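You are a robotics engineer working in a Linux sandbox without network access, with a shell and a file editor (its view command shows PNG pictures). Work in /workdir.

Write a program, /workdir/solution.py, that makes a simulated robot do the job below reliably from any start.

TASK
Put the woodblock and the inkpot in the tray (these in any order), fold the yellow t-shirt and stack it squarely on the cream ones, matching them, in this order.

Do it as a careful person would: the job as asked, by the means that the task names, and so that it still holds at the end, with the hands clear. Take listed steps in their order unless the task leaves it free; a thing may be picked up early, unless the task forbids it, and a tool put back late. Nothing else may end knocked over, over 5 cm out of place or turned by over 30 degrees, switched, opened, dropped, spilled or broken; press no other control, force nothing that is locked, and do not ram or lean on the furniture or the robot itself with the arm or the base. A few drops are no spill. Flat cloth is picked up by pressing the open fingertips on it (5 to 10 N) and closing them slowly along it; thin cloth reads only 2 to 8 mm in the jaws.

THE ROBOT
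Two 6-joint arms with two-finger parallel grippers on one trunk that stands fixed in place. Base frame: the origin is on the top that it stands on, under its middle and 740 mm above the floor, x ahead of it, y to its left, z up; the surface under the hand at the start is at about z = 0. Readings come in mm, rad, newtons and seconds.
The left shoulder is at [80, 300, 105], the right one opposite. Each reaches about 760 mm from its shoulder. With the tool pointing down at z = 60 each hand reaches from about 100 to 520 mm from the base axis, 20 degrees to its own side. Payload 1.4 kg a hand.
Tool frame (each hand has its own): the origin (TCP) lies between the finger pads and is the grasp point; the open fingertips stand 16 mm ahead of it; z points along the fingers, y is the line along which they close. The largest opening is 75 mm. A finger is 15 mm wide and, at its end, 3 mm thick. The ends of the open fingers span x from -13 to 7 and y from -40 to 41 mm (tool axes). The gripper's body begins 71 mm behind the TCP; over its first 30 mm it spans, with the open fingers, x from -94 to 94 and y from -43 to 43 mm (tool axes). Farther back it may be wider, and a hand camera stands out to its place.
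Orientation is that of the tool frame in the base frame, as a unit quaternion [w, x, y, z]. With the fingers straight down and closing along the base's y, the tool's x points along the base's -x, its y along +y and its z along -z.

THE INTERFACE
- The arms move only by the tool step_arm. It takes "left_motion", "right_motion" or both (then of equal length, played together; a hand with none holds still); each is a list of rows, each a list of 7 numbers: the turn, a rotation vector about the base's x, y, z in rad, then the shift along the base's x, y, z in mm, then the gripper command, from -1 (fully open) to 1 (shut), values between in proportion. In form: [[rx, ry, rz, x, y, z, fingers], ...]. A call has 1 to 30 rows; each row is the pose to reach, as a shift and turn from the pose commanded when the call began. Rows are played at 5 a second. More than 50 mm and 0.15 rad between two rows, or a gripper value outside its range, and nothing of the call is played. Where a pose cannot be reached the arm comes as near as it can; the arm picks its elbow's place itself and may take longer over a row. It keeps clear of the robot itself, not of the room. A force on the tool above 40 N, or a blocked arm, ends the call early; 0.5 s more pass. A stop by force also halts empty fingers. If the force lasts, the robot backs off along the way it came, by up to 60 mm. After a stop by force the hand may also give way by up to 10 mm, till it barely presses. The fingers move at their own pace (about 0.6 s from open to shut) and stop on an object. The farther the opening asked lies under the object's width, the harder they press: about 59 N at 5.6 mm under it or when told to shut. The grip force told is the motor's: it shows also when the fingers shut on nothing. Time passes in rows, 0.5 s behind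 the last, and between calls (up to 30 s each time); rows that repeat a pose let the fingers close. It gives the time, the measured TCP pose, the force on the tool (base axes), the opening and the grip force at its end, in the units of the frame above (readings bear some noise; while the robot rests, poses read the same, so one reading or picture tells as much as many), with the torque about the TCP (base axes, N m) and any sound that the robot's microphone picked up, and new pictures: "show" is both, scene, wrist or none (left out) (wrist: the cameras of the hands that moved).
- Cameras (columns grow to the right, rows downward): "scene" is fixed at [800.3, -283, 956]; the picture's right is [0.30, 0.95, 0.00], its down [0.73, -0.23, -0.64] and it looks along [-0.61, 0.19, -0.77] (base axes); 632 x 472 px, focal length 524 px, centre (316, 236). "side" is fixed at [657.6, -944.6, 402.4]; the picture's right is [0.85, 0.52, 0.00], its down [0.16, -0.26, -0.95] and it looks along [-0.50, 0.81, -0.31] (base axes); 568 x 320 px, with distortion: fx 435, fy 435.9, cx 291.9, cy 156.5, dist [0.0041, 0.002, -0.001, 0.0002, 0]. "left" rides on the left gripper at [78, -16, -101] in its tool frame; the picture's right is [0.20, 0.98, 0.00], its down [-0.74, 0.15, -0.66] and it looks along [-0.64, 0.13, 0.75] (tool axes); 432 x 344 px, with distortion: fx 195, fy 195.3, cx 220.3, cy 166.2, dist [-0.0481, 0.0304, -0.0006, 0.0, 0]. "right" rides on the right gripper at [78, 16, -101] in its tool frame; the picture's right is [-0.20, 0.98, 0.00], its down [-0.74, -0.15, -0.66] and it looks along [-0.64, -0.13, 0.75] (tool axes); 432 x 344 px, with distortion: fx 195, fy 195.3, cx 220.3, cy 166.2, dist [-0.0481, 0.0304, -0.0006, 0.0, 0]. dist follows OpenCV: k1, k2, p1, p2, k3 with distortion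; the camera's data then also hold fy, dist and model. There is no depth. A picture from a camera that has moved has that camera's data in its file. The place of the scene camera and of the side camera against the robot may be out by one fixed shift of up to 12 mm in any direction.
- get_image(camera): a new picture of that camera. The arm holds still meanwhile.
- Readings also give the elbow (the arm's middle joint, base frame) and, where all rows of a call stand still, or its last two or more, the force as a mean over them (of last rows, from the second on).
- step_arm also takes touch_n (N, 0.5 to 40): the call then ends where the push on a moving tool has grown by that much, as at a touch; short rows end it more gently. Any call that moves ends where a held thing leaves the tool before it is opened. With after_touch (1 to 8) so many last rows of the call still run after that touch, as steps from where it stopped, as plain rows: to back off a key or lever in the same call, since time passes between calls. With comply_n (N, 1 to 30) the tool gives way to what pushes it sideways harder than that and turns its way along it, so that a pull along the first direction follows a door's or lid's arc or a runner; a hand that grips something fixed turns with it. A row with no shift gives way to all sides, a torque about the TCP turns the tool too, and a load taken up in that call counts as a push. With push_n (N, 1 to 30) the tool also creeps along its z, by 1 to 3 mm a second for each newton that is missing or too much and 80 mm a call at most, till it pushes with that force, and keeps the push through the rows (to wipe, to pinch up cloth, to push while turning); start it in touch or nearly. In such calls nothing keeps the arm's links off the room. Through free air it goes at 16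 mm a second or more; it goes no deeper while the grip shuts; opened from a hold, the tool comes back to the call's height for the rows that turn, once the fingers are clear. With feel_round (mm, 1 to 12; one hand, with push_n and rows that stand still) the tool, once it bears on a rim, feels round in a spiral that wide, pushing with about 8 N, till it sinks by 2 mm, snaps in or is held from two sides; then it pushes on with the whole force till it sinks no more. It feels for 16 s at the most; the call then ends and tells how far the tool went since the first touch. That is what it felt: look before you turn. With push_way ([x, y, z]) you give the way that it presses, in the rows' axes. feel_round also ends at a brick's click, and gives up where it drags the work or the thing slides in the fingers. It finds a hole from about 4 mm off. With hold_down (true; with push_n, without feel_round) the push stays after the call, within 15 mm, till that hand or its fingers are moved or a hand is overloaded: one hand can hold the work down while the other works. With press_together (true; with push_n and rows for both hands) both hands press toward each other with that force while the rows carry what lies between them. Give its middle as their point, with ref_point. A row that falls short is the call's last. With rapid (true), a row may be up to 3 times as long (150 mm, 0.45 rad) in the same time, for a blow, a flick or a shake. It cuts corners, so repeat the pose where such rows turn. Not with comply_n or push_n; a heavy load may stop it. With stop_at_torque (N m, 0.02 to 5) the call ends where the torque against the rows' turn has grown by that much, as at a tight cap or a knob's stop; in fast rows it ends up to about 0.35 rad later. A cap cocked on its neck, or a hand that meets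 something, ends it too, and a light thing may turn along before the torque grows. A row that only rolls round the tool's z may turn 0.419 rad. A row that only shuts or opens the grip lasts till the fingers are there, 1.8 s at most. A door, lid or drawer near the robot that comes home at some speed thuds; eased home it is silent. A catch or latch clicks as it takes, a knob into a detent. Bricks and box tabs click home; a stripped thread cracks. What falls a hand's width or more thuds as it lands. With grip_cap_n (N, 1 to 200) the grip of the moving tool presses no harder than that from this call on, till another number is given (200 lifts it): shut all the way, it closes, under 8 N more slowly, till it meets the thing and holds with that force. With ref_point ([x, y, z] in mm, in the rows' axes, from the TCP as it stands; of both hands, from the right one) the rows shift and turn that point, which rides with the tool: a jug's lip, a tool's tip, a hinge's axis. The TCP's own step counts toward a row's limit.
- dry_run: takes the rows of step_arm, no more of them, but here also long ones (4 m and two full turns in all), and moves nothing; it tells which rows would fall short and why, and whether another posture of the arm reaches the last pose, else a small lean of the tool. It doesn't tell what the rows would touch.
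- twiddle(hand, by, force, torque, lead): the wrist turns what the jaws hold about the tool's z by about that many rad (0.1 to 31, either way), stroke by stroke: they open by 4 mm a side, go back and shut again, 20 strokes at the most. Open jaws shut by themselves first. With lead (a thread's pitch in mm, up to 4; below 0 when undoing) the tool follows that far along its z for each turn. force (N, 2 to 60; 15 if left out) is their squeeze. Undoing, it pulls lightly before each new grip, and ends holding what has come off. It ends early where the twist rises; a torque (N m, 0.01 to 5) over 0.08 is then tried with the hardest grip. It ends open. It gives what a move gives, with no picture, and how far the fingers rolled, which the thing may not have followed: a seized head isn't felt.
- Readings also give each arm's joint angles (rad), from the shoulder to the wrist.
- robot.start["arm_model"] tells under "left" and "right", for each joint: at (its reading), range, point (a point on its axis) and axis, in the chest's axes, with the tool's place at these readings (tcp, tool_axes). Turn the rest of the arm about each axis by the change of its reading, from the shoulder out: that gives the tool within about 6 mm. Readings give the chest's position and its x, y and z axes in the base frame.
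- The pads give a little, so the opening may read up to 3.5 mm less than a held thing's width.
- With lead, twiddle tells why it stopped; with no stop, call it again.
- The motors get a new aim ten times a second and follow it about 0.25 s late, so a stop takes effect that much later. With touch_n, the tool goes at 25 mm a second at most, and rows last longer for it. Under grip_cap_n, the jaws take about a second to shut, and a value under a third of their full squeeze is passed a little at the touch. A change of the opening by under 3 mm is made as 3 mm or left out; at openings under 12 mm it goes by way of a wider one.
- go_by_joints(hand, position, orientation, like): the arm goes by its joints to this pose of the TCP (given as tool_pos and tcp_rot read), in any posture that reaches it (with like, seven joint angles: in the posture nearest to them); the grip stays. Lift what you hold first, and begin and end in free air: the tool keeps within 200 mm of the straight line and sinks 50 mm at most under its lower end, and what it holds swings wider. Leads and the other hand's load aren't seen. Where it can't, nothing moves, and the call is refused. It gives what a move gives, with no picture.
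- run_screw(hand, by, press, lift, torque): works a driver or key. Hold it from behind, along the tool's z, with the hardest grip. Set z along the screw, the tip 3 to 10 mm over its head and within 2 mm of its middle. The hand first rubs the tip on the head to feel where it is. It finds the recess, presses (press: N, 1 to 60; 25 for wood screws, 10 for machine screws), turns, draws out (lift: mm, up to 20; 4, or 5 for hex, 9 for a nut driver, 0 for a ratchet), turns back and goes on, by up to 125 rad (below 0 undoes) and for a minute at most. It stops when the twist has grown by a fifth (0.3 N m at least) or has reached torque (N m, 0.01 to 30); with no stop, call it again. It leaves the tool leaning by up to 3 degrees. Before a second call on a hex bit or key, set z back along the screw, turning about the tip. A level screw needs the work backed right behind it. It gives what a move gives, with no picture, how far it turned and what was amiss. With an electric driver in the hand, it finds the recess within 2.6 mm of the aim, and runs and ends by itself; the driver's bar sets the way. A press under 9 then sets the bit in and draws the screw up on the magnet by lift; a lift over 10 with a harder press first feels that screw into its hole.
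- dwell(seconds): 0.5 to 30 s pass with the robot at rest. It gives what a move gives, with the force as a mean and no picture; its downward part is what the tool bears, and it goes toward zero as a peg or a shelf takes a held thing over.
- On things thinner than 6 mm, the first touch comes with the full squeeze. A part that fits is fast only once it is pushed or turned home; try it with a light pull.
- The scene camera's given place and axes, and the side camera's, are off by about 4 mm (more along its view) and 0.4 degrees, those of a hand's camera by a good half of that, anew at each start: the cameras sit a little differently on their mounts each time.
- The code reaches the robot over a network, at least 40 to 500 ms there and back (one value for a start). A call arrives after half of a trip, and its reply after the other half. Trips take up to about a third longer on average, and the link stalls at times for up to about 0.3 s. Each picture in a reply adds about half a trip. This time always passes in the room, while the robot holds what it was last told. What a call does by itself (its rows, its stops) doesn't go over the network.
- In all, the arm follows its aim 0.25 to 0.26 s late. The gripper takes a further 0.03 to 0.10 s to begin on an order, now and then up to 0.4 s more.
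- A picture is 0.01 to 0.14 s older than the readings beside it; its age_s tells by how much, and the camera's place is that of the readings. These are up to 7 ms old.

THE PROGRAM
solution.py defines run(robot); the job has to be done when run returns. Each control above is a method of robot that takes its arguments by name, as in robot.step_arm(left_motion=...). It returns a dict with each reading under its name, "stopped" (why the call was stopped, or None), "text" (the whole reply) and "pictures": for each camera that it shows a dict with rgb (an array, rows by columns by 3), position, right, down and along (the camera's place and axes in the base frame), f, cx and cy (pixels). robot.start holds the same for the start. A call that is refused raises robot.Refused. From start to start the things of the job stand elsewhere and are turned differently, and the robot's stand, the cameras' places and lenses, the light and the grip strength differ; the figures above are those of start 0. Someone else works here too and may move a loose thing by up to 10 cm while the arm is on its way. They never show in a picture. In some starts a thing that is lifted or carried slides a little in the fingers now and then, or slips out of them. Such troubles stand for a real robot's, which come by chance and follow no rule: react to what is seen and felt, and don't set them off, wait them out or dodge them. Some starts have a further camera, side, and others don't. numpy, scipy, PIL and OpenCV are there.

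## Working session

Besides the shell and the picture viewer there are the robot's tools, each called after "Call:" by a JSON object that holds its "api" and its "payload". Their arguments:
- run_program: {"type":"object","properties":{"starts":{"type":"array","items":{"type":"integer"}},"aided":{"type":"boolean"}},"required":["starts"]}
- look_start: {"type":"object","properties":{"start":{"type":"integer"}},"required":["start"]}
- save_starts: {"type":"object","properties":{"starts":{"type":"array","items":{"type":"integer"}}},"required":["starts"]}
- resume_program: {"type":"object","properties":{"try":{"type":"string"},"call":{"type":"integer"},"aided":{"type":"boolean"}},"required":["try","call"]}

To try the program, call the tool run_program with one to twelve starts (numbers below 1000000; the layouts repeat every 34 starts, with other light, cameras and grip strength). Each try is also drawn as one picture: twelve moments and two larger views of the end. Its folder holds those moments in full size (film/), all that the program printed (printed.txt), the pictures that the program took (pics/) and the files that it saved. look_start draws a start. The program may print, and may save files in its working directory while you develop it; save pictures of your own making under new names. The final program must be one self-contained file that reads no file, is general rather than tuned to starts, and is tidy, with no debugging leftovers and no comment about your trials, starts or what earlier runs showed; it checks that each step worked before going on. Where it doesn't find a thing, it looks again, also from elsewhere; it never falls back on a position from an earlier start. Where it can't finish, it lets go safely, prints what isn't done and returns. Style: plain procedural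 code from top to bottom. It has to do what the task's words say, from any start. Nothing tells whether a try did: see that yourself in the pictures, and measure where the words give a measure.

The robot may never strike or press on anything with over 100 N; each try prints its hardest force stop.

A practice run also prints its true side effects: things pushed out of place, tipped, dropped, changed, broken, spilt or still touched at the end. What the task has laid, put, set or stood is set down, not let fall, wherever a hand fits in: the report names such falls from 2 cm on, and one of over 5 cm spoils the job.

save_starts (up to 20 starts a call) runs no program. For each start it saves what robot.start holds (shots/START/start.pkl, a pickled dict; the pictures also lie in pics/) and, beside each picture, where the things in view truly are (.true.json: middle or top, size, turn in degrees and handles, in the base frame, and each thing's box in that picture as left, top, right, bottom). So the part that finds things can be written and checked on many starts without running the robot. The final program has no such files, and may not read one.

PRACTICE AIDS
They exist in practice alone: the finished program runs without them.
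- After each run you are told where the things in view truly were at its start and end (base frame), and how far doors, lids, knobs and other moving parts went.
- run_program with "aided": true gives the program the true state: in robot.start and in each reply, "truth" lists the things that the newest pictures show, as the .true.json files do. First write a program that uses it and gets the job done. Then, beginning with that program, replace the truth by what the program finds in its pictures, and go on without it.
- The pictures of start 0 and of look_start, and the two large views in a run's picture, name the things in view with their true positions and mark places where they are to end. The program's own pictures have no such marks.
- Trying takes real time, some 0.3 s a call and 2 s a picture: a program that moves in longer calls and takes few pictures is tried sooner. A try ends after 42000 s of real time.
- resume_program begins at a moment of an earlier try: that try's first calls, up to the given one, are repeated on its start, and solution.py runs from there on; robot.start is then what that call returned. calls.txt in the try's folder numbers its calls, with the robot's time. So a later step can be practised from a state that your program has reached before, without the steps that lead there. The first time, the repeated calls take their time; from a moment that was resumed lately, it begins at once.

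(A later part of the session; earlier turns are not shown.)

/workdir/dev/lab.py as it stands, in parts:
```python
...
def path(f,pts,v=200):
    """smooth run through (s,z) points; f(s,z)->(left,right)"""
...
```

```bash
cd /workdir; cat src/f_run.py; cat dev/build.sh dev/spy.py dev/piles.py dev/var.py; cat dev/ctx.py dev/t10.py; ls runs | tail -30
```

```text
# ---------------------------------------------------------------- the job

def survey(y):
    """Looks over the board, which is expected at y. Returns the frames of the tray and the pile."""
    now["overview"] = clear_view((330, y + 60, 0), 380, 420, 30)
    tray = find("tray", now["overview"])
    tray = now["tray"] = locate("tray", (200, y, 0), 200, 300) if tray is None else tray
    pile = find("pile", now["overview"], placed(tray, 190, 0), 150)
    return tray, locate("pile", (*placed(tray, 190, 0), 0), 300, 300) if pile is None else pile


def board_under(tray):
    """The frame of the point that the loaded board balances on when it is pushed."""
    return np.array([*placed(tray, 104, 0), tray[2]])


def push_board(board, goal, extra):
    """Pushes the board by its side with shut fingers, one stroke toward goal and extra beyond. Returns that stroke."""
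    along, across = in_frame(board, goal)
    way, whole = np.sign(across), abs(across) + extra
    length = whole / np.ceil(whole / 125)
    forward = np.clip(along / abs(across), -0.27, 0.27) * unit(board[2]) + way * unit(board[2] + 90)
    # The board goes only a little slantwise, so on a long way it is steered toward its goal.
    bearing = wrap(heading_of(goal[:2] - board[:2]) - 90 * way)
    heading = goal[2] + np.clip(np.clip(goal[2], bearing - 5, bearing + 5) - goal[2], -whole / 25, whole / 25)
    touch = placed(board, way * np.clip(280 * (heading - board[2]) / length, -18, 18), 0) - BOARD_WIDTH / 2 * forward
    corners = touch + np.outer([-52, 0, length, length - 28], forward)
    # The hand is tilted away from the pile, and its fingertips glide on the table.
    poses = list(product(HANDS, (0, -10, 10, 20)))
    costs = [abs(lean) / 50 + sum(arm_shape(hand, tip, attitude(board[2], lean, 15 * way))[0]
                                  for tip in at_height(corners[::2], HOVER)) for hand, lean in poses]
    hand, lean = poses[np.argmin(costs)]
    axes = attitude(board[2], lean, 15 * way)
    way_in = swing(hand, (*corners[0], 110), board[2], 0) + [(*corners[0], PILE_TOP + 15)]
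    move(giving_way({hand: way_in}), 500, {hand: lean})
    play(soften({hand: [(tip, axes, 0) for tip in at_height([corners[0]] * 5, [50, 36, 24, 13, 5])]}))
    is_down = tip_of(hand)[2] < 20 and not now["stopped"]
    if is_down:
        legs = [np.linspace(a, b, count) for a, b, count in zip(corners, corners[1:], (5, int(length / 7) + 2, 3))]
        spots = at_height(np.vstack([corners[0], *legs]), tip_of(hand)[2])
        play({hand: [(tip, tool_axes(hand), 0) for tip in spots]}, push_n=1, push_way=[0, 0, -1], show="both")
    play({hand: [(tip_of(hand) + [0, 0, rise], tool_axes(hand), rise / 2) for rise in (15, 45)]})
    now.setdefault("notes", []).append(("push", hand, lean, min(costs), length * forward))
    return length * forward * is_down


def slide_board(goal, may_overshoot=False):
    """Slides the board till the tray on it stands at goal."""
    extra, first = 14, in_frame(board_under(now["tray"]), board_under(goal))[1]
    for _ in range(10):
        before = now["tray"]
        lack = in_frame(board_under(before), board_under(goal))[1]
        if abs(lack) < 20 or may_overshoot and lack * first < 0:
            return
        stroke = push_board(board_under(before), board_under(goal), extra)
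        now["tray"] = locate("tray", before + [*stroke, 0], 140, 260)
        # The fingers fall short by about as much on each stroke.
        extra = np.clip(np.linalg.norm(stroke) - abs(in_frame(board_under(before), board_under(now["tray"]))[1]), 0, 60)
        now.setdefault("notes", []).append(("slid", in_frame(board_under(now["tray"]), board_under(goal)), now["tray"][2] - goal[2]))
    raise Trouble("the board does not slide to its place")


def bring_near(frames, room):
    """Slides the board, by room at most, till the right hand reaches across the pile, the first of the frames on it.

    Returns these frames as they lie then.
    """
    slant = np.clip(-10, frames[0][2] - 12, frames[0][2])
    lack = -reach(np.append(placed(frames[0], -42, END), slant), "right", 0, 485)
    if min(lack, room) < 45:
        return frames
    before = now["tray"] = locate("tray", now["tray"], 140, 240)
    slide_board(before + [*(min(lack, room) * unit(slant - 90)), 0], may_overshoot=True)
    return [np.append(placed(now["tray"], *in_frame(before, frame)), frame[2] + now["tray"][2] - before[2])
            for frame in frames]


def stack_shirt(tray, pile):
    """Folds the shirt in half and then on both sides, on the pile; a far board is moved over for that, and back."""
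    room = -in_frame(tray, find_cuff(pile))[1] - BOARD_WIDTH / 2 - 195
    try:
        pile = survey(bring_near([pile], room)[0][1])[1]
        pile += sight_pile(pile)
        now["tray"] = now["tray"] + now["scene shift"]
        target = np.append(placed(pile, -LENGTH / 2 - 10, -SHIFT), pile[2])
        now.setdefault("notes", []).append(("target", target, PILE_TOP, 1))
        drag_out(pile)
        take_shoulders(target)
        halve(target)
        pile, collar = bring_near([pile, now["collar"][0]], np.inf)
        now["collar"] = collar, PILE_TOP
        fold_sides(take_side(), pile)
        pat(pile)
        wrong = flaws(pile)
    finally:
        put_down(pile)
        slide_board(tray + now["scene shift"])
    if wrong:
        raise Trouble(f"the shirt is not neat: {', '.join(wrong)}")


def run(robot):
    now.update(robot.start, robot=robot, scene=robot.start["pictures"]["scene"], opening=dict.fromkeys(HANDS, 75.0))
    now["table"] = {name: table_hues(robot.start["pictures"][name]) for name in ("scene", *HANDS)}
    now["scene shift"] = np.zeros(3)
    left_to_do = ["put the inkpot in the tray", "put the woodblock in the tray", "fold and stack the shirt"]
    try:
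        glimpse = find("tray", look("scene"))
        pile = survey(60 if glimpse is None else glimpse[1])[1]
        across = -40
        for name in ("inkpot", "woodblock"):
            across = np.copysign(40, -stow(name, across, pile))
            left_to_do.pop(0)
        play({"left": [(tip_of("left") + [0, 0, 10], tool_axes("left"), 60)]}, grip_cap_n=200)
        stack_shirt(*survey(now["tray"][1]))
        left_to_do.pop(0)
    except (Trouble, robot.Refused) as trouble:
        print(f"Stopped: {trouble}. Not done: {'; '.join(left_to_do)}.")
#!/bin/bash
# build.sh [extra parts]: solution.py = src + extras
cd /workdir; cat src/[a-f]_*.py "$@" > solution.py; wc -l solution.py


# ---------------------------------------------------------------- practice logger
import pickle,time,os,sys
LOG=[];TRUTH={};TAG=['start'];VAR={}
class Spy:
    def __init__(s,robot): s.r=robot;s.Refused=robot.Refused;s.start=s.keep(robot.start,None)
    def keep(s,r,args):
        for x in r.get('truth') or []:
            n=x['name']
            if n=='tray' and 'top' in x: n='traytop'
            if n.startswith('folded'): n='cream%d'%(x['centre'][2]>30)
            TRUTH[n]=x
        q={k:v for k,v in r.items() if k!='pictures'};q['cams']={c:{k:v for k,v in p.items() if k!='rgb'} for c,p in (r.get('pictures') or {}).items()}
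        if LOG: LOG[-1]['notes']=now.pop('notes',[])+now.pop('fits',[])
        LOG.append(dict(tag=TAG[0],args=args,r=q,wall=time.time(),strain=now.pop('strain',None),opening=dict(now.get('opening',{})),state={k:now[k] for k in('scene shift',) if k in now}))
        with open('log.pkl','wb') as f: pickle.dump(LOG,f)
        if r.get('stopped') or 'out of reach' in r.get('text',''): print('STOP',TAG[0],r.get('stopped'),[l[:120] for l in r['text'].split('\n') if 'out of reach' in l])
        r={k:v for k,v in r.items() if k!='truth'};r.setdefault('pictures',{});return r
    def name(s):
        f=sys._getframe(2);ns=[]
        while f and f.f_code.co_name!='run': ns.append(f.f_code.co_name);f=f.f_back
        ns=[n for n in ns[::-1] if n not in('move','play','fold_shirt','stack_shirt','main','side_look')];TAG[0]='.'.join(ns[:1]+ns[1:][-1:])
    def step_arm(s,**k):
        s.name();r=s.keep(s.r.step_arm(**k),k)
        if k.get('show')=='scene' and not any(now['opening'].values()) and 'side' in s.start['pictures'] and VAR.get('side',1): s.keep(s.r.get_image(camera='side'),{})
        return r
    def get_image(s,**k): s.name();return s.keep(s.r.get_image(**k),k)
def note(*a): now.setdefault('notes',[]).append(a)
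def say(*a): note(*a);print(*[np.round(x,1) if isinstance(x,(float,np.ndarray,np.floating)) else x for x in a])
def side_look():
    if 'side' in now['robot'].start['pictures']: now['robot'].get_image(camera='side')
main=run
def run(robot):
    spy=Spy(robot)
    try:
        if 'before' in globals(): before(spy)
        main(spy)
        if 'after' in globals(): after()
    except Exception as e:
        import traceback;print('TROUBLE',repr(e)[:200],[t.lineno for t in traceback.extract_tb(e.__traceback__)])
    LOG[-1]['notes']=now.pop('notes',[])+now.pop('fits',[])
    with open('log.pkl','wb') as f: pickle.dump(LOG,f)
PILES=[(359,42),(431,231),(401,40),(430,-12),(412,34),(415,97),(362,-27),(394,28),(453,308),(339,78),(421,364),(409,147),(366,27),(382,62),(368,34),(388,93),(370,-19),(353,-2),(373,79),(410,190),(364,-21),(342,5),(389,-15),(433,110),(404,100),(398,7),(387,58),(371,-3),(378,4),(463,376),(370,-3),(356,91),(407,36),(402,20)]
def truepile(): b=TRUTH['cream1'];return np.array([*b['centre'][:2],b['yaw']%180-90])
def layout(): c=TRUTH['cream1']['centre'] if 'cream1' in TRUTH else (0,0);return int(np.argmin([np.hypot(*np.subtract(p,c[:2])) for p in PILES]))
def report(t):
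    y=TRUTH['yellow t-shirt'];c=in_frame(truepile(),y['corners']);note(t,c.min(0),c.max(0),in_frame(truepile(),y['neck']),y['top_z']-48)
def views(pile):
    move({'right':swing('right',(300,-330,170),0,50)},600)
    for a,b in((40,-40),(-70,40)):
        p=placed(pile,a,b);move({'left':swing('left',(*p,170),0,75)},500,show='wrist')


def before(spy):
    k=VAR['k']=layout() if 'cream1' in TRUTH else -1
_pat=pat;_flaws=flaws
def pat(pile):
    now['robot'].get_image(camera='scene');side_look()
    if TRUTH: report('laid')
    _pat(pile)
def flaws(pile):
    w=_flaws(pile);side_look()
    if TRUTH: report('end')
    views(pile)
    return w
"""the program's functions, with the readings of a logged call"""
import sys;sys.path.insert(0,'/workdir/dev');import util,numpy as np,cv2,glob
from mont import mont
def prog(f='/workdir/solution.py'):
    g={};exec(compile(open(f).read(),f,'exec'),g);return g
def parts(*ns):
    g={};exec(compile(''.join(open(f).read() for n in ns for f in glob.glob('/workdir/src/%s_*.py'%n)),'parts','exec'),g);return g
def begin(g,s):
    now=g['now'];now.clear();now.update(s);now['opening']={'left':75.,'right':75.};now['scene']=s['pictures']['scene']
    if 'table_hues' in g: now['table']={c:g['table_hues'](s['pictures'][c]) for c in('scene','left','right')};now['scene shift']=np.zeros(3)
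def pic(run,i,L,n,cam):
    fs=sorted(glob.glob(f'/workdir/runs/{run:03d}_start{i}/pics/*_{cam}.png'));k=sum(cam in e['r']['cams'] for e in L[:n])
    return dict(L[n]['r']['cams'][cam],rgb=cv2.imread(fs[k])[...,::-1].copy())
def at(g,run,i,tag,k=-1):
    """sets now[] to the state after that call; returns the log entry"""
    L=util.log(run,i);idx=tag if isinstance(tag,int) else [n for n,e in enumerate(L) if e['tag']==tag and (e['r']['cams'] or 'left_tool_pos' in e['r'])][k];now=g['now']
    begin(g,dict(L[0]['r'],pictures={c:pic(run,i,L,0,c) for c in L[0]['r']['cams']}))
    for e in L[:idx+1]: now.update({a:b for a,b in e['r'].items() if a!='cams'})
    now['pictures']={c:pic(run,i,L,idx,c) for c in L[idx]['r']['cams']};now['opening']=L[idx].get('opening');now.update(L[idx].get('state',{}));return L[idx]
def pose(x,k=90): return np.array([*x['centre'][:2],x['yaw']%180-k])
"""per start: after the drag, hang, halved (with the pinch points), side hang, laid"""
import sys;sys.path.insert(0,'/workdir/dev')
from t9 import *
ims=[];labs=[]
for spec in sys.argv[2:]:
    i,k=map(int,(spec+':0').split(':')[:2]);L=util.log(run,i);T0=None
    n=[n for n,e in enumerate(L) if any(x[0]=='lengths' for x in e.get('notes',[]))][k];col=[x for x in L[n]['notes'] if x[0]=='lengths'][0][2]
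    hov=max(m for m in range(n) if L[m]['tag']=='take_shoulders.hover');c1=[x for e in L[:hov] for x in e.get('notes',[]) if x[0]=='collar1'][-1][2]
    lift=min(m for m in range(hov,n) if L[m]['tag'] in('lay_down.carry','halve.carry'));at(g,run,i,lift-1);tips=[tip_of(h) for h in HANDS]
    at(g,run,i,max(m for m in range(hov) if 'scene' in L[m]['r']['cams']));im,px=top(look('scene'),placed(c1,90,0),220,4);line(im,px,c1,(0,0,255))
    for t in tips: cv2.circle(im,tuple(px(t)),3,(255,0,255),-1)
    ims.append(im);labs.append(str(i))
    at(g,run,i,lift);P=(tip_of('left')+tip_of('right'))/2-[0,0,200];ims.append(util.crop(now['pictures']['scene'],P,560,N));labs.append('')
    f=min([m for m in range(n,len(L)) if L[m]['tag']=='fold_sides.carry'] or [len(L)-1]);at(g,run,i,f-1);tips=[tip_of(h) for h in HANDS];w=[now[h+'_grip_width'] for h in HANDS]
    at(g,run,i,n);im,px=top(look('scene'),placed(col,110,0),220,tips[0][2]+5);line(im,px,col,(0,0,255))
    for t in tips: cv2.circle(im,tuple(px(t)),3,(255,0,255),-1)
    ims.append(im);labs.append('halved %.1f %.1f'%tuple(w))
    at(g,run,i,f);P=(tip_of('left')+tip_of('right'))/2-[0,0,160]
    ims.append(util.crop(now['pictures']['scene'],P,480,N) if 'scene' in now['pictures'] else im*0);labs.append('')
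    m=[m for m in range(f,len(L)) if 'scene' in L[m]['r']['cams'] and L[m]['tag'].startswith(('flaws','straighten'))]
    if m:
        T0=pose([x for e in L[:m[0]+1] for x in e['r'].get('truth') or [] if x['name'].startswith('folded') and x['centre'][2]>30][-1]);at(g,run,i,m[0]);im,px=top(look('scene'),T0,160,66);cv2.polylines(im,[px(np.array([placed(T0,*q) for q in SQUARE*[229,189]]))],True,(0,0,255),1)
    ims.append(im);labs.append('')
mont(ims,'/workdir/pics/m.png',5,320,labs)
018_start29
018_start42
018_start44
018_start5
018_start63
018_start8
019_start11
019_start15
019_start19
019_start23
019_start24
019_start31
019_start39
019_start45
019_start5
019_start53
019_start57
019_start58
020_start273
020_start274
020_start278
020_start280
020_start281
020_start282
020_start283
020_start288
020_start291
020_start292
020_start298
020_start301
```

```bash
cd /workdir; python3 dev/t10.py 20 281 291 282 280 301 278; cp pics/m.png pics/m1.png; python3 dev/t10.py 20 283 273 288 292 298 274; cp pics/m.png pics/m2.png; ls runs/020_start281 runs/020_start281/film; cat dev/t9.py dev/t27.py dev/fin.py
```

```text
runs/020_start281:
calls.txt
film
film.png
log.pkl
pics
printed.txt
solution.py

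runs/020_start281/film:
00_0s.png
01_9s.png
02_29s.png
03_39s.png
04_49s.png
05_64s.png
06_70s.png
07_88s.png
08_98s.png
09_125s.png
10_143s.png
11_155s.png
"""shoulders: scene from above with its collar fit (red), wrist views with local fits (blue), aims (magenta). specs id:k"""
import sys;sys.path.insert(0,'/workdir/dev')
from ctx import *
g=parts('a','b','c','e');globals().update({k:v for k,v in g.items() if k[0]!='_'});run=int(sys.argv[1]);ims=[];labs=[]
np.set_printoptions(precision=0,suppress=True,linewidth=200,legacy='1.25')
N=400
def top(c,t,R,z,sh=None):
    st=np.arange(N)*2*R/N-R;G=t[:2]+np.stack(np.meshgrid(st,st,indexing='ij'),-1)
    im=from_above(c,c['rgb'][...,::-1],z,G).astype(np.uint8)
    if sh is not None:
        v=read_map(sh,G);im[abs(v)<.05]//=2
        cv2.drawContours(im,cv2.findContours((v>0).astype(np.uint8),cv2.RETR_LIST,cv2.CHAIN_APPROX_NONE)[0],-1,(0,255,0),1)
    return im,lambda P:(((np.asarray(P)[...,:2]-t[:2])[...,::-1]+R)*N/2/R).astype(np.int32)
def line(im,px,fr,cc):
    a=np.arange(-140,141,4.);cv2.polylines(im,[px(np.array([placed(fr,np.interp(abs(v),EDGE_ACROSS,EDGE_BELOW),v) for v in a]))],False,cc,1)
    for v in(-102,-54,54,102): cv2.circle(im,tuple(px(placed(fr,np.interp(abs(v),EDGE_ACROSS,EDGE_BELOW),v))),2,cc,-1)
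if __name__=='__main__':
  for spec in sys.argv[2:]:
    i,k=map(int,(spec+':0').split(':')[:2]);L=util.log(run,i)
    idx=[n for n,e in enumerate(L) if e['tag']=='take_shoulders.hover'][k]
    c1=[n for e in L[:idx] for n in e.get('notes',[]) if n[0]=='collar1'][-1];col=c1[2];c2=[n for n in L[idx]['notes'] if n[0]=='collar2']
    at(g,run,i,idx+1);aims={h:tip_of(h) for h in HANDS}
    at(g,run,i,max(n for n in range(idx) if 'scene' in L[n]['r']['cams']));c=look('scene');z=4 if aims['left'][2]<40 else 60
    im,px=top(c,placed(col,90,0),220,z);line(im,px,col,(0,0,255))
    for h in HANDS: cv2.circle(im,tuple(px(aims[h])),3,(255,0,255),-1)
    ims.append(im);labs.append('%d scene %.1f %s'%(i,c1[1],now['scene shift'][:2]))
    at(g,run,i,idx)
    for h,n2 in zip(HANDS,c2):
        c=look(h);t=tip_of(h);sh=shirt_map(c,z)*(np.linalg.norm(GRID-t[:2],axis=-1)<125)
        im,px=top(c,t,130,z,sh);line(im,px,col,(0,0,255));line(im,px,(*placed(col,*n2[2]),col[2]),(255,0,0));cv2.circle(im,tuple(px(aims[h])),3,(255,0,255),-1)
        ims.append(im);labs.append('%d %s %s %.1f'%(i,h[0],n2[2].round(),n2[1]))
  mont(ims,'/workdir/pics/m.png',int(__import__('os').environ.get('C',3)),N,labs)
"""pushes: start/end tip in the board's frame"""
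import sys;sys.path.insert(0,'/workdir/dev')
from ctx import *
np.set_printoptions(precision=0,suppress=True,linewidth=200,legacy='1.25')
run=int(sys.argv[1]);g=prog();globals().update({k:v for k,v in g.items() if k not in("run","at","pose")})
def fr(x): return np.array([*x['centre'][:2],(x['yaw']+45)%90-45])
for i in map(int,sys.argv[2:]):
    L=util.log(run,i);B=None;T=None;rel=None;print('==',i)
    for k,e in enumerate(L):
        B0=B;got=set()
        for x in e['r'].get('truth') or []:
            if x['name']=='stock board': B=fr(x);got.add(1)
            if x['name']=='tray' and 'top' not in x: T=fr(x);got.add(2)
        if len(got)==2:
            r=in_frame(B,T)
            if rel is None or np.linalg.norm(r-rel)>3: print('   ',k,e['tag'],'tray on board',r,'%.0f'%(T[2]-B[2]),'board',B);rel=r
        if 'push_board' in e['tag'] and e['args'].get('push_n'):
            h=[h for h in HANDS if h+'_motion' in e['args']][0]
            at(g,run,i,k-1);a=tip_of(h);aa=np.array(attitude_of(h));m=np.array(e['args'][h+'_motion'])[:,3:6];far=m[np.linalg.norm(m,axis=1).argmax()]
            at(g,run,i,k);b=tip_of(h)
            print(k,h[0],'%.0f'%now[h+'_grip_width'],aa,np.array(attitude_of(h)),'start',in_frame(B0,a),'%.0f'%a[2],'cmd',far[:2],'far',in_frame(B,a+far),'end',in_frame(B,b),'%.0f'%b[2],'moved',B-B0,'->',B,'STOP' if now['stopped'] else '')
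        for n in e.get('notes',[]):
            if n[0]=='slid': print('      seen lack',n[1],'%.0f'%n[2],'shift',e['state']['scene shift'])
"""fin.py run ids(:k): scene crop, side crop, two wrist views of the finished stack"""
import sys;sys.path.insert(0,'/workdir/dev')
from ctx import *
run=int(sys.argv[1]);ims=[];labs=[]
for spec in sys.argv[2:]:
    i,k=map(int,(spec+':0').split(':')[:2]);L=util.log(run,i);P=[*util.things(i)['cream1']['centre'][:2],55]
    ends=[n for n,e in enumerate(L) if any(x[0]=='end' for x in e.get('notes',[]))];n=ends[k]
    sc=max(m for m in range(n+1) if 'scene' in L[m]['r']['cams']);ims.append(util.crop(pic(run,i,L,sc,'scene'),P,360,400));labs.append('%d'%i)
    if 'side' in L[n]['r']['cams']: ims.append(util.crop(pic(run,i,L,n,'side'),P,360,400))
    else: ims.append(np.zeros((400,400,3),np.uint8))
    labs.append('')
    for m in [m for m in range(n+1,len(L)) if 'left' in L[m]['r']['cams']][:2]:
        ims.append(pic(run,i,L,m,'left')['rgb'][...,::-1].copy());labs.append(L[m]['tag'])
mont(ims,'/workdir/pics/m.png',4,400,labs)
```

View /workdir/pics/m1.png

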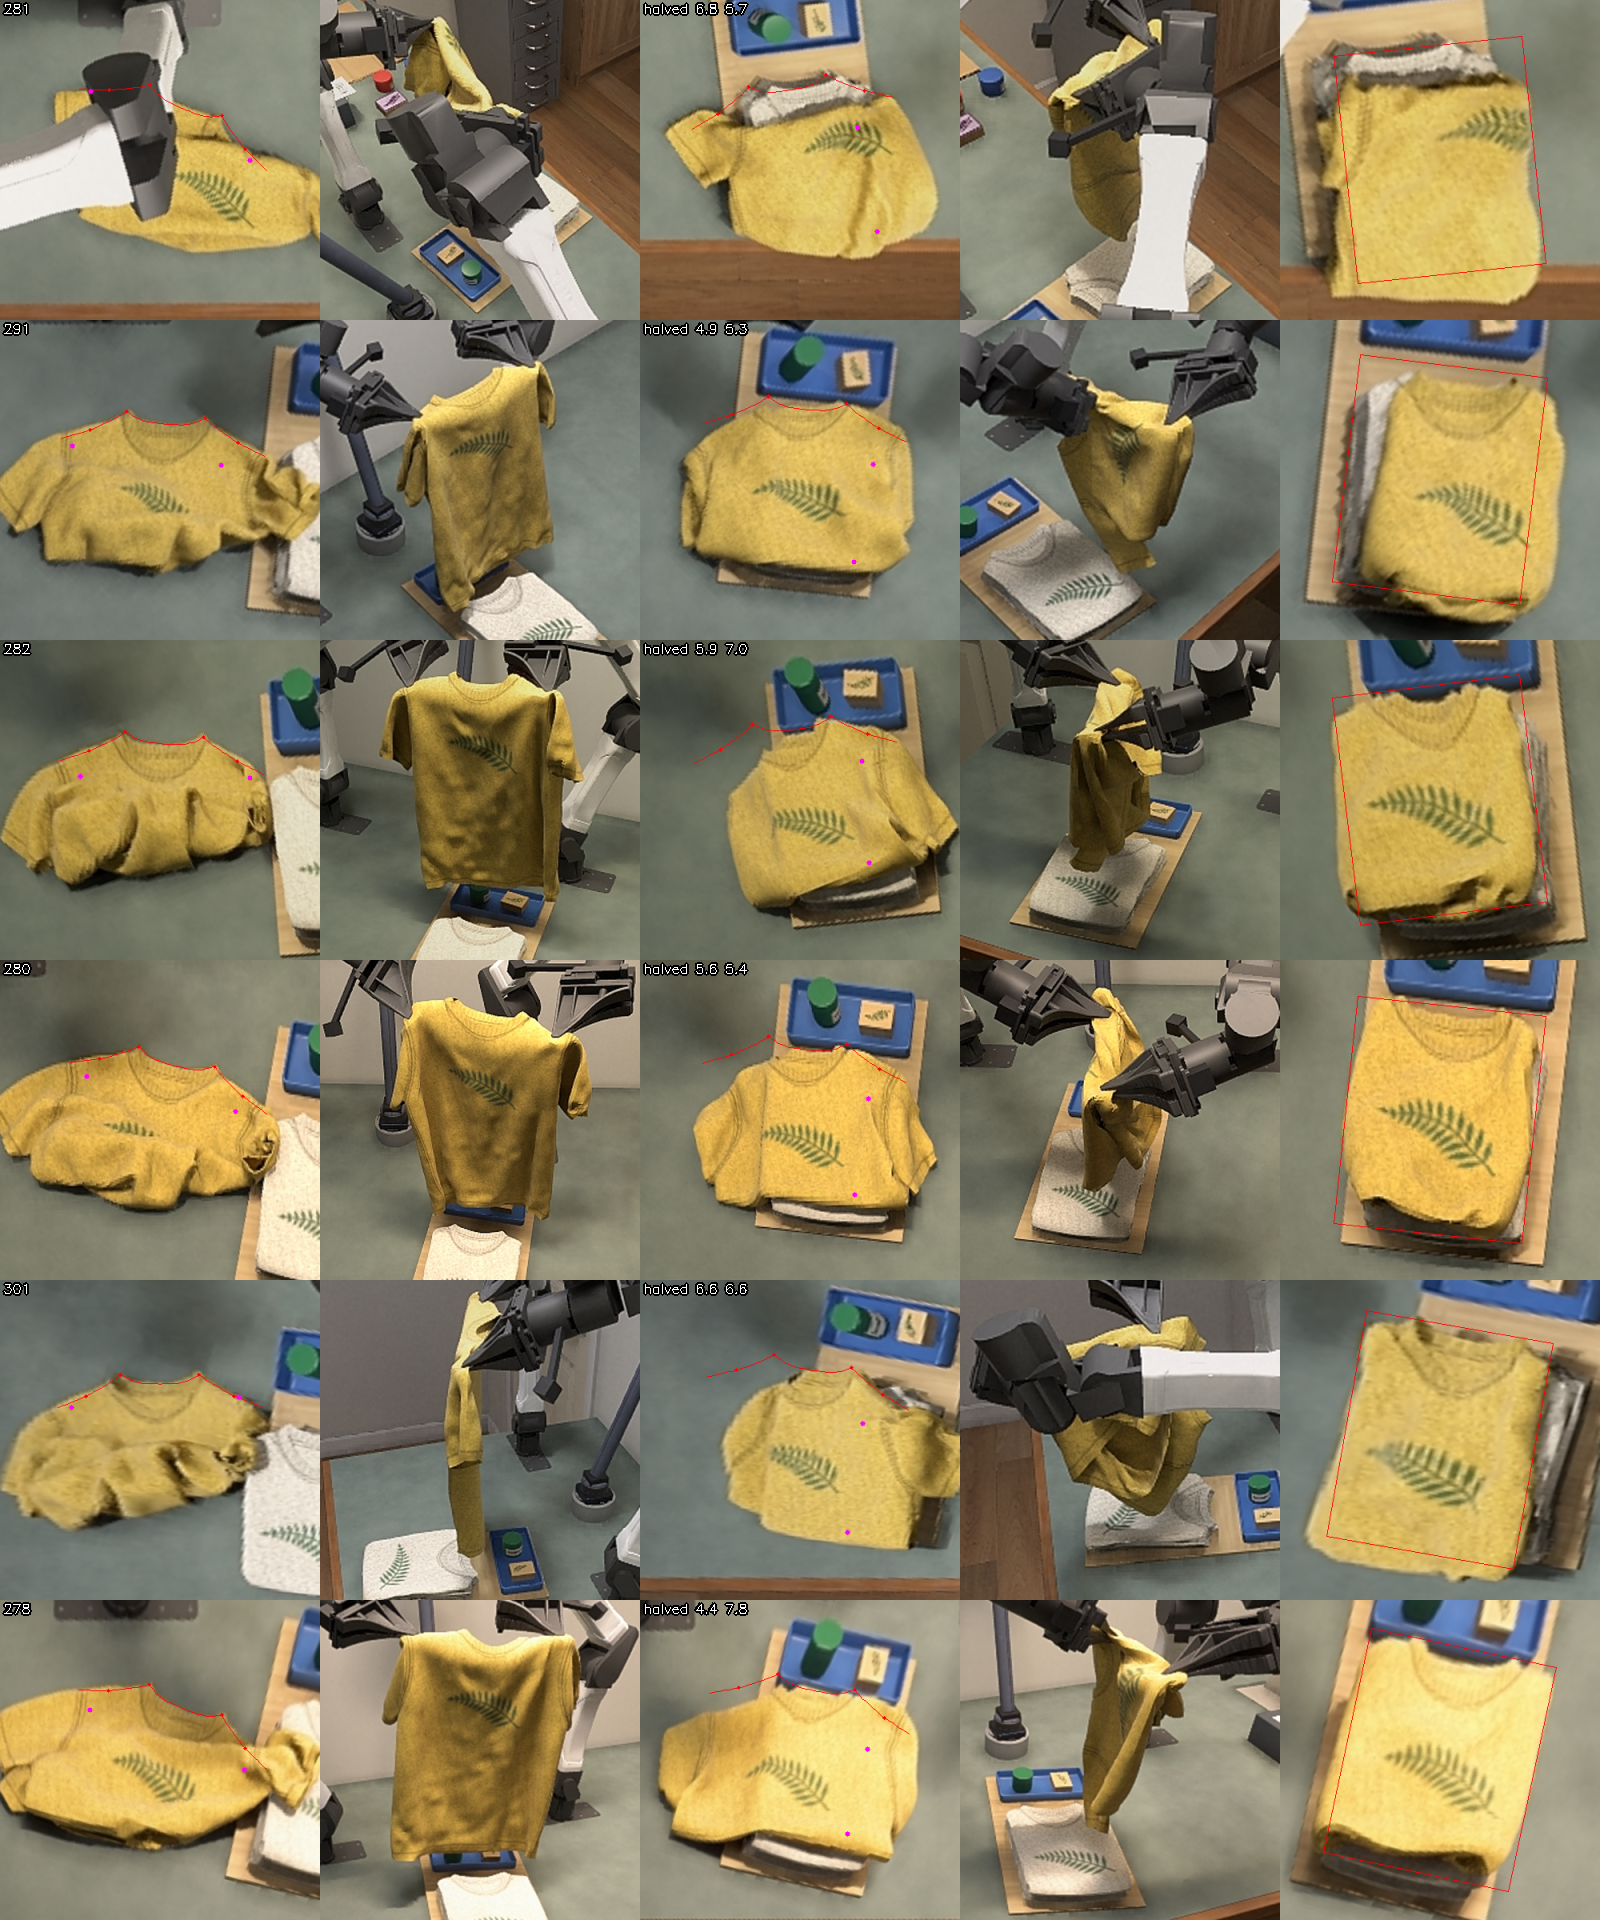

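View /workdir/pics/m2.png

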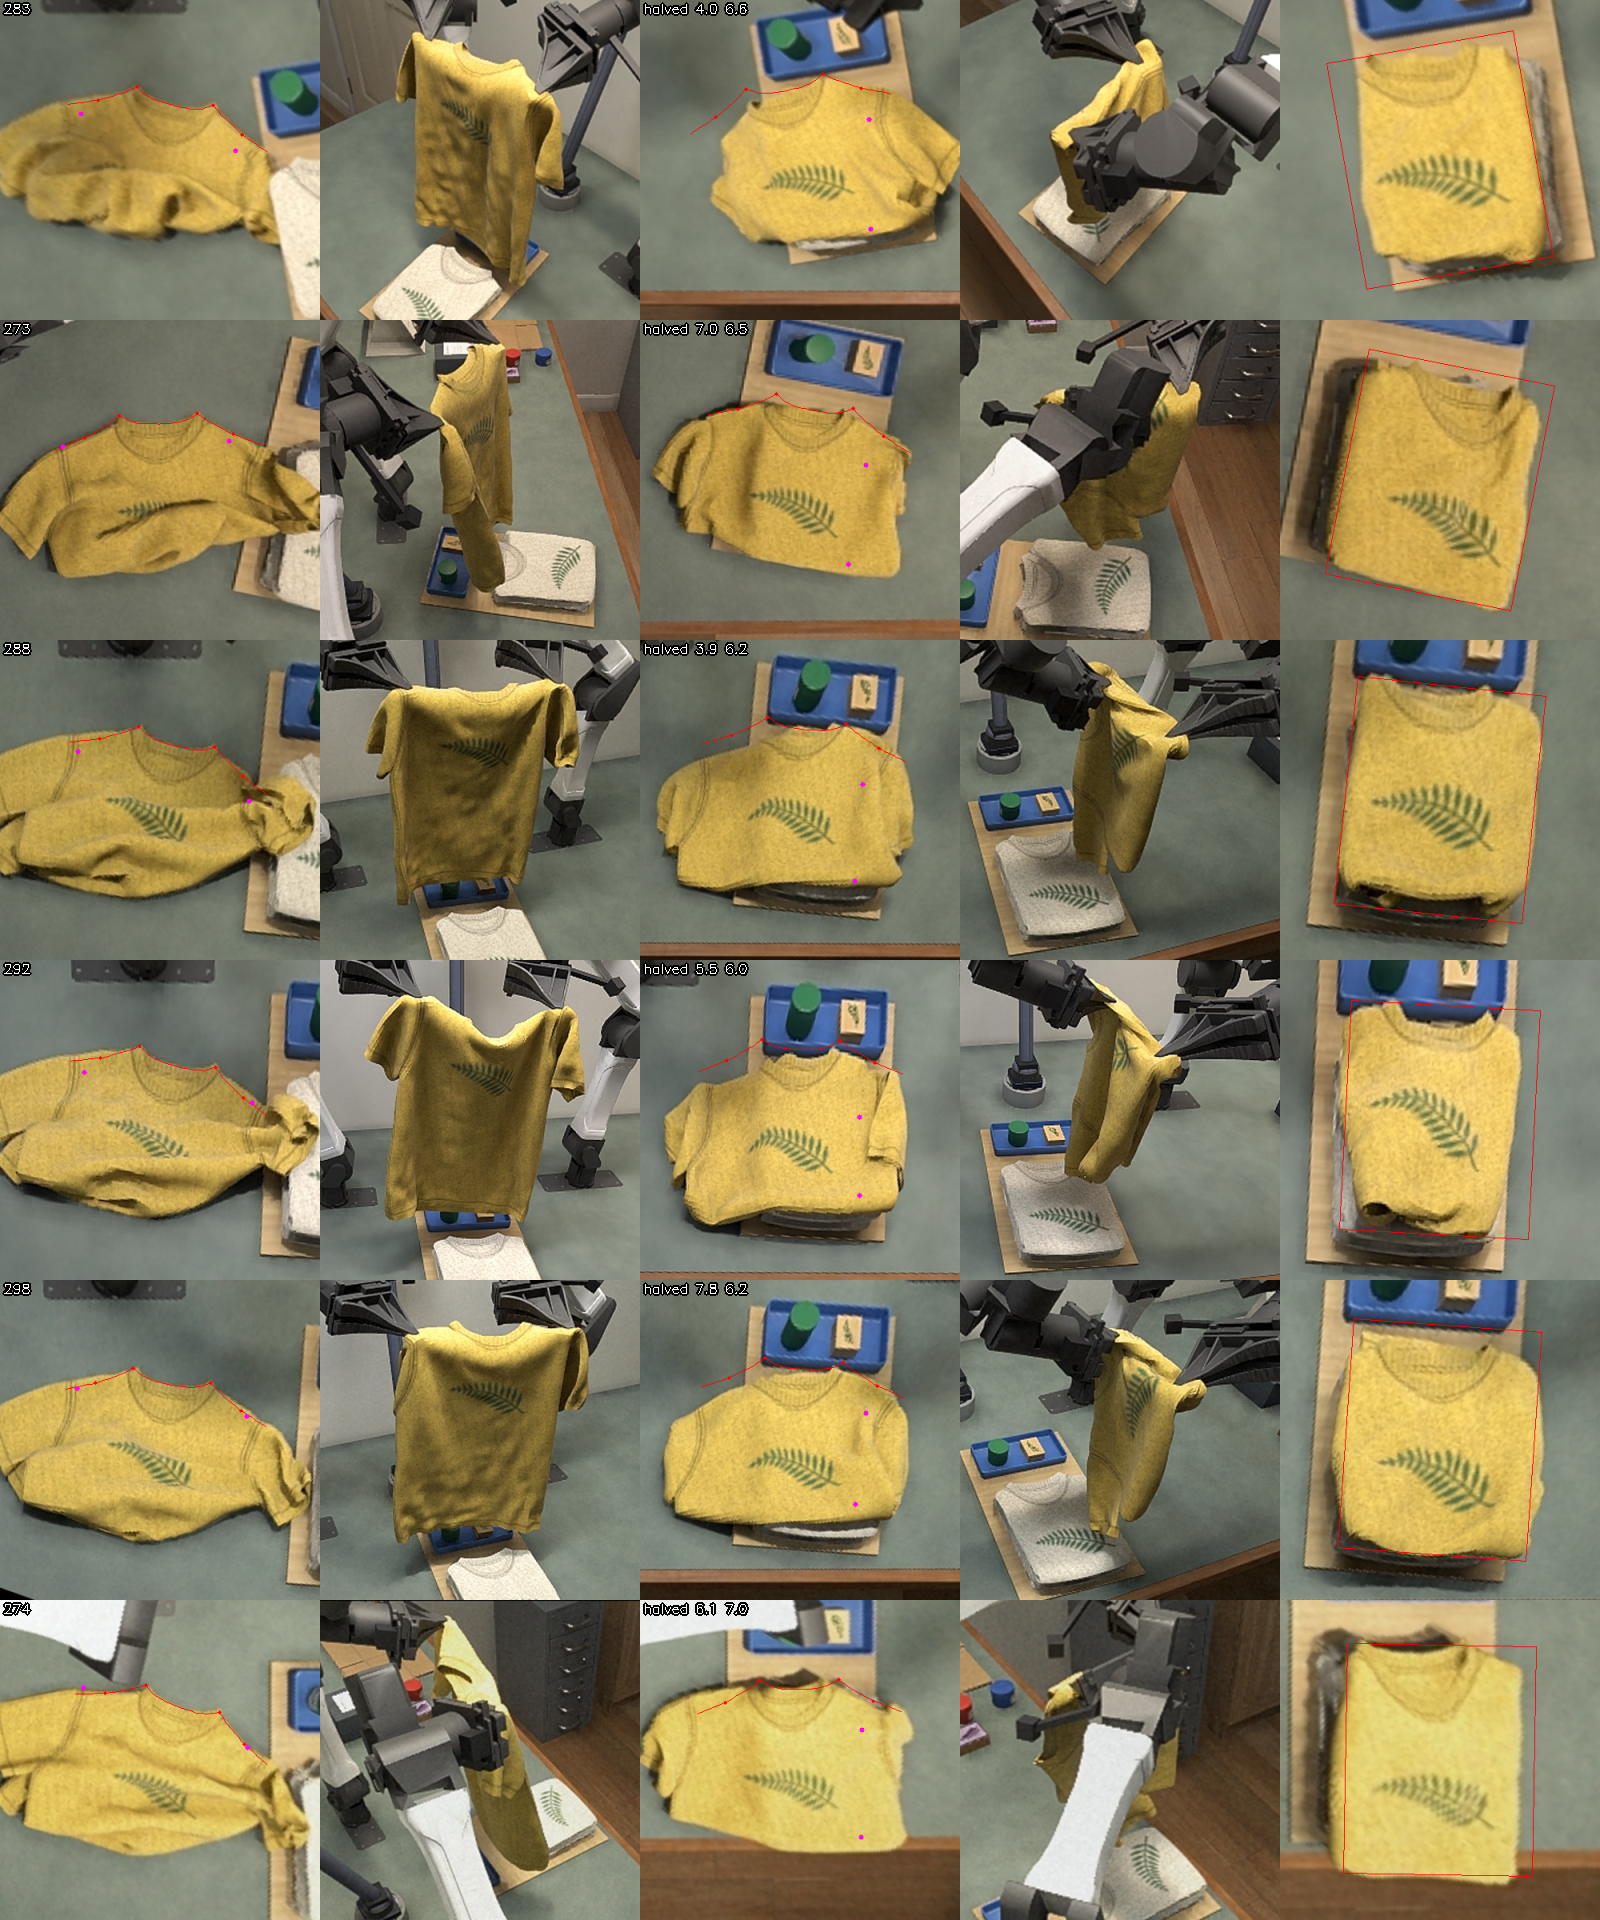

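```bash
cd /workdir; cat dev/notes.py; python3 dev/notes.py 20 "end outline" 273 274 278 280 281 282 283 288 291 292 298 301; python3 - <<'E'
import sys;sys.path.insert(0,'dev');import util
L=util.log(20,292)
for e in L[::-1]:
    t=[x for x in e['r'].get('truth') or [] if x['name']=='yellow t-shirt']
    if t: print(t[0]);print([x for x in e['r']['truth'] if x['name'].startswith('folded')]);break
E
```

```text
"""notes.py run kinds ids"""
import sys;sys.path.insert(0,'/workdir/dev')
from ctx import *
np.set_printoptions(precision=0,suppress=True,linewidth=200,legacy='1.25')
def f(x):
    if isinstance(x,dict): return ' '.join(k[0]+'%.1f'%v for k,v in x.items())
    if isinstance(x,(float,np.floating)): return '%.1f'%x
    if isinstance(x,(list,tuple,np.ndarray)): return '['+' '.join(f(v) if isinstance(v,(list,tuple)) else '%.0f'%v for v in x)+']'
    return str(x)
for i in map(int,sys.argv[3:]):
    L=util.log(int(sys.argv[1]),i);print(i,f(pose(util.things(i)['cream1'])),' | '.join(n[0]+' '+' '.join(map(f,n[1:])) for e in L for n in e.get('notes',[]) if n[0] in sys.argv[2].split()))
273 [431 231 -18] outline [-105 -96] [113 88] 93.0 | end [-110 -85] [110 85] [-97 14] 32.0
274 [401 40 0] outline [-112 -103] [124 78] 89.6 | end [-109 -100] [117 84] [-105 -14] 28.0
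278 [362 -27 -12] outline [-95 -110] [109 77] 49.6 | end [-93 -105] [110 91] [-100 3] 33.0
280 [453 308 0] outline [-105 -96] [111 85] 88.6 | end [-104 -82] [110 82] [-104 -8] 46.0
281 [339 78 7] outline [-87 -118] [143 95] 80.4 | end [-93 -110] [145 92] [9 20] 36.0
282 [421 364 8] outline [-97 -99] [116 87] 91.7 | end [-91 -109] [113 80] [-97 -2] 35.0
283 [409 147 13] outline [-104 -90] [120 80] 86.7 | end [-110 -84] [121 72] [-93 -12] 37.0
288 [370 -19 -5] outline [-105 -95] [108 90] 90.2 | end [-112 -89] [108 88] [-107 -17] 34.0
291 [410 190 -5] outline [-93 -86] [142 95] 88.0 | end [-85 -80] [120 100] [-84 -1] 42.0
292 [364 -21 -2] outline [-106 -87] [108 84] 85.2 | end [-100 -91] [117 87] [-101 1] 43.0
298 [387 58 -4] outline [-96 -102] [112 100] 90.4 | end [-107 -89] [116 97] [-81 -11] 39.0
301 [463 376 3] outline [-111 -98] [128 96] 89.1 | end [-112 -103] [123 80] [-113 -10] 33.0
{'name': 'yellow t-shirt', 'centre': [382.0, -28.0, 63.0], 'corners': [[485.0, 37.0, 59.0], [281.0, 71.0, 54.0], [260.0, -107.0, 51.0], [474.0, -96.0, 71.0]], 'top_z': 91.0, 'own_corners': [[330.0, 13.0, 49.0], [313.0, -4.0, 65.0], [364.0, -63.0, 70.0], [343.0, -12.0, 48.0]], 'lies_open': 0.26, 'neck': [264.0, -15.0, 49.0]}
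[{'name': 'folded cream t-shirt', 'centre': [365.0, -21.0, 37.0], 'size': [189.0, 229.0, 21.0], 'yaw': 87.0, 'tilt': 0, 'foot_top_z': [27.0, 48.0]}, {'name': 'folded cream t-shirt', 'centre': [357.0, -20.0, 16.0], 'size': [189.0, 229.0, 21.0], 'yaw': 87.0, 'tilt': 0, 'foot_top_z': [4.0, 28.0]}]
```

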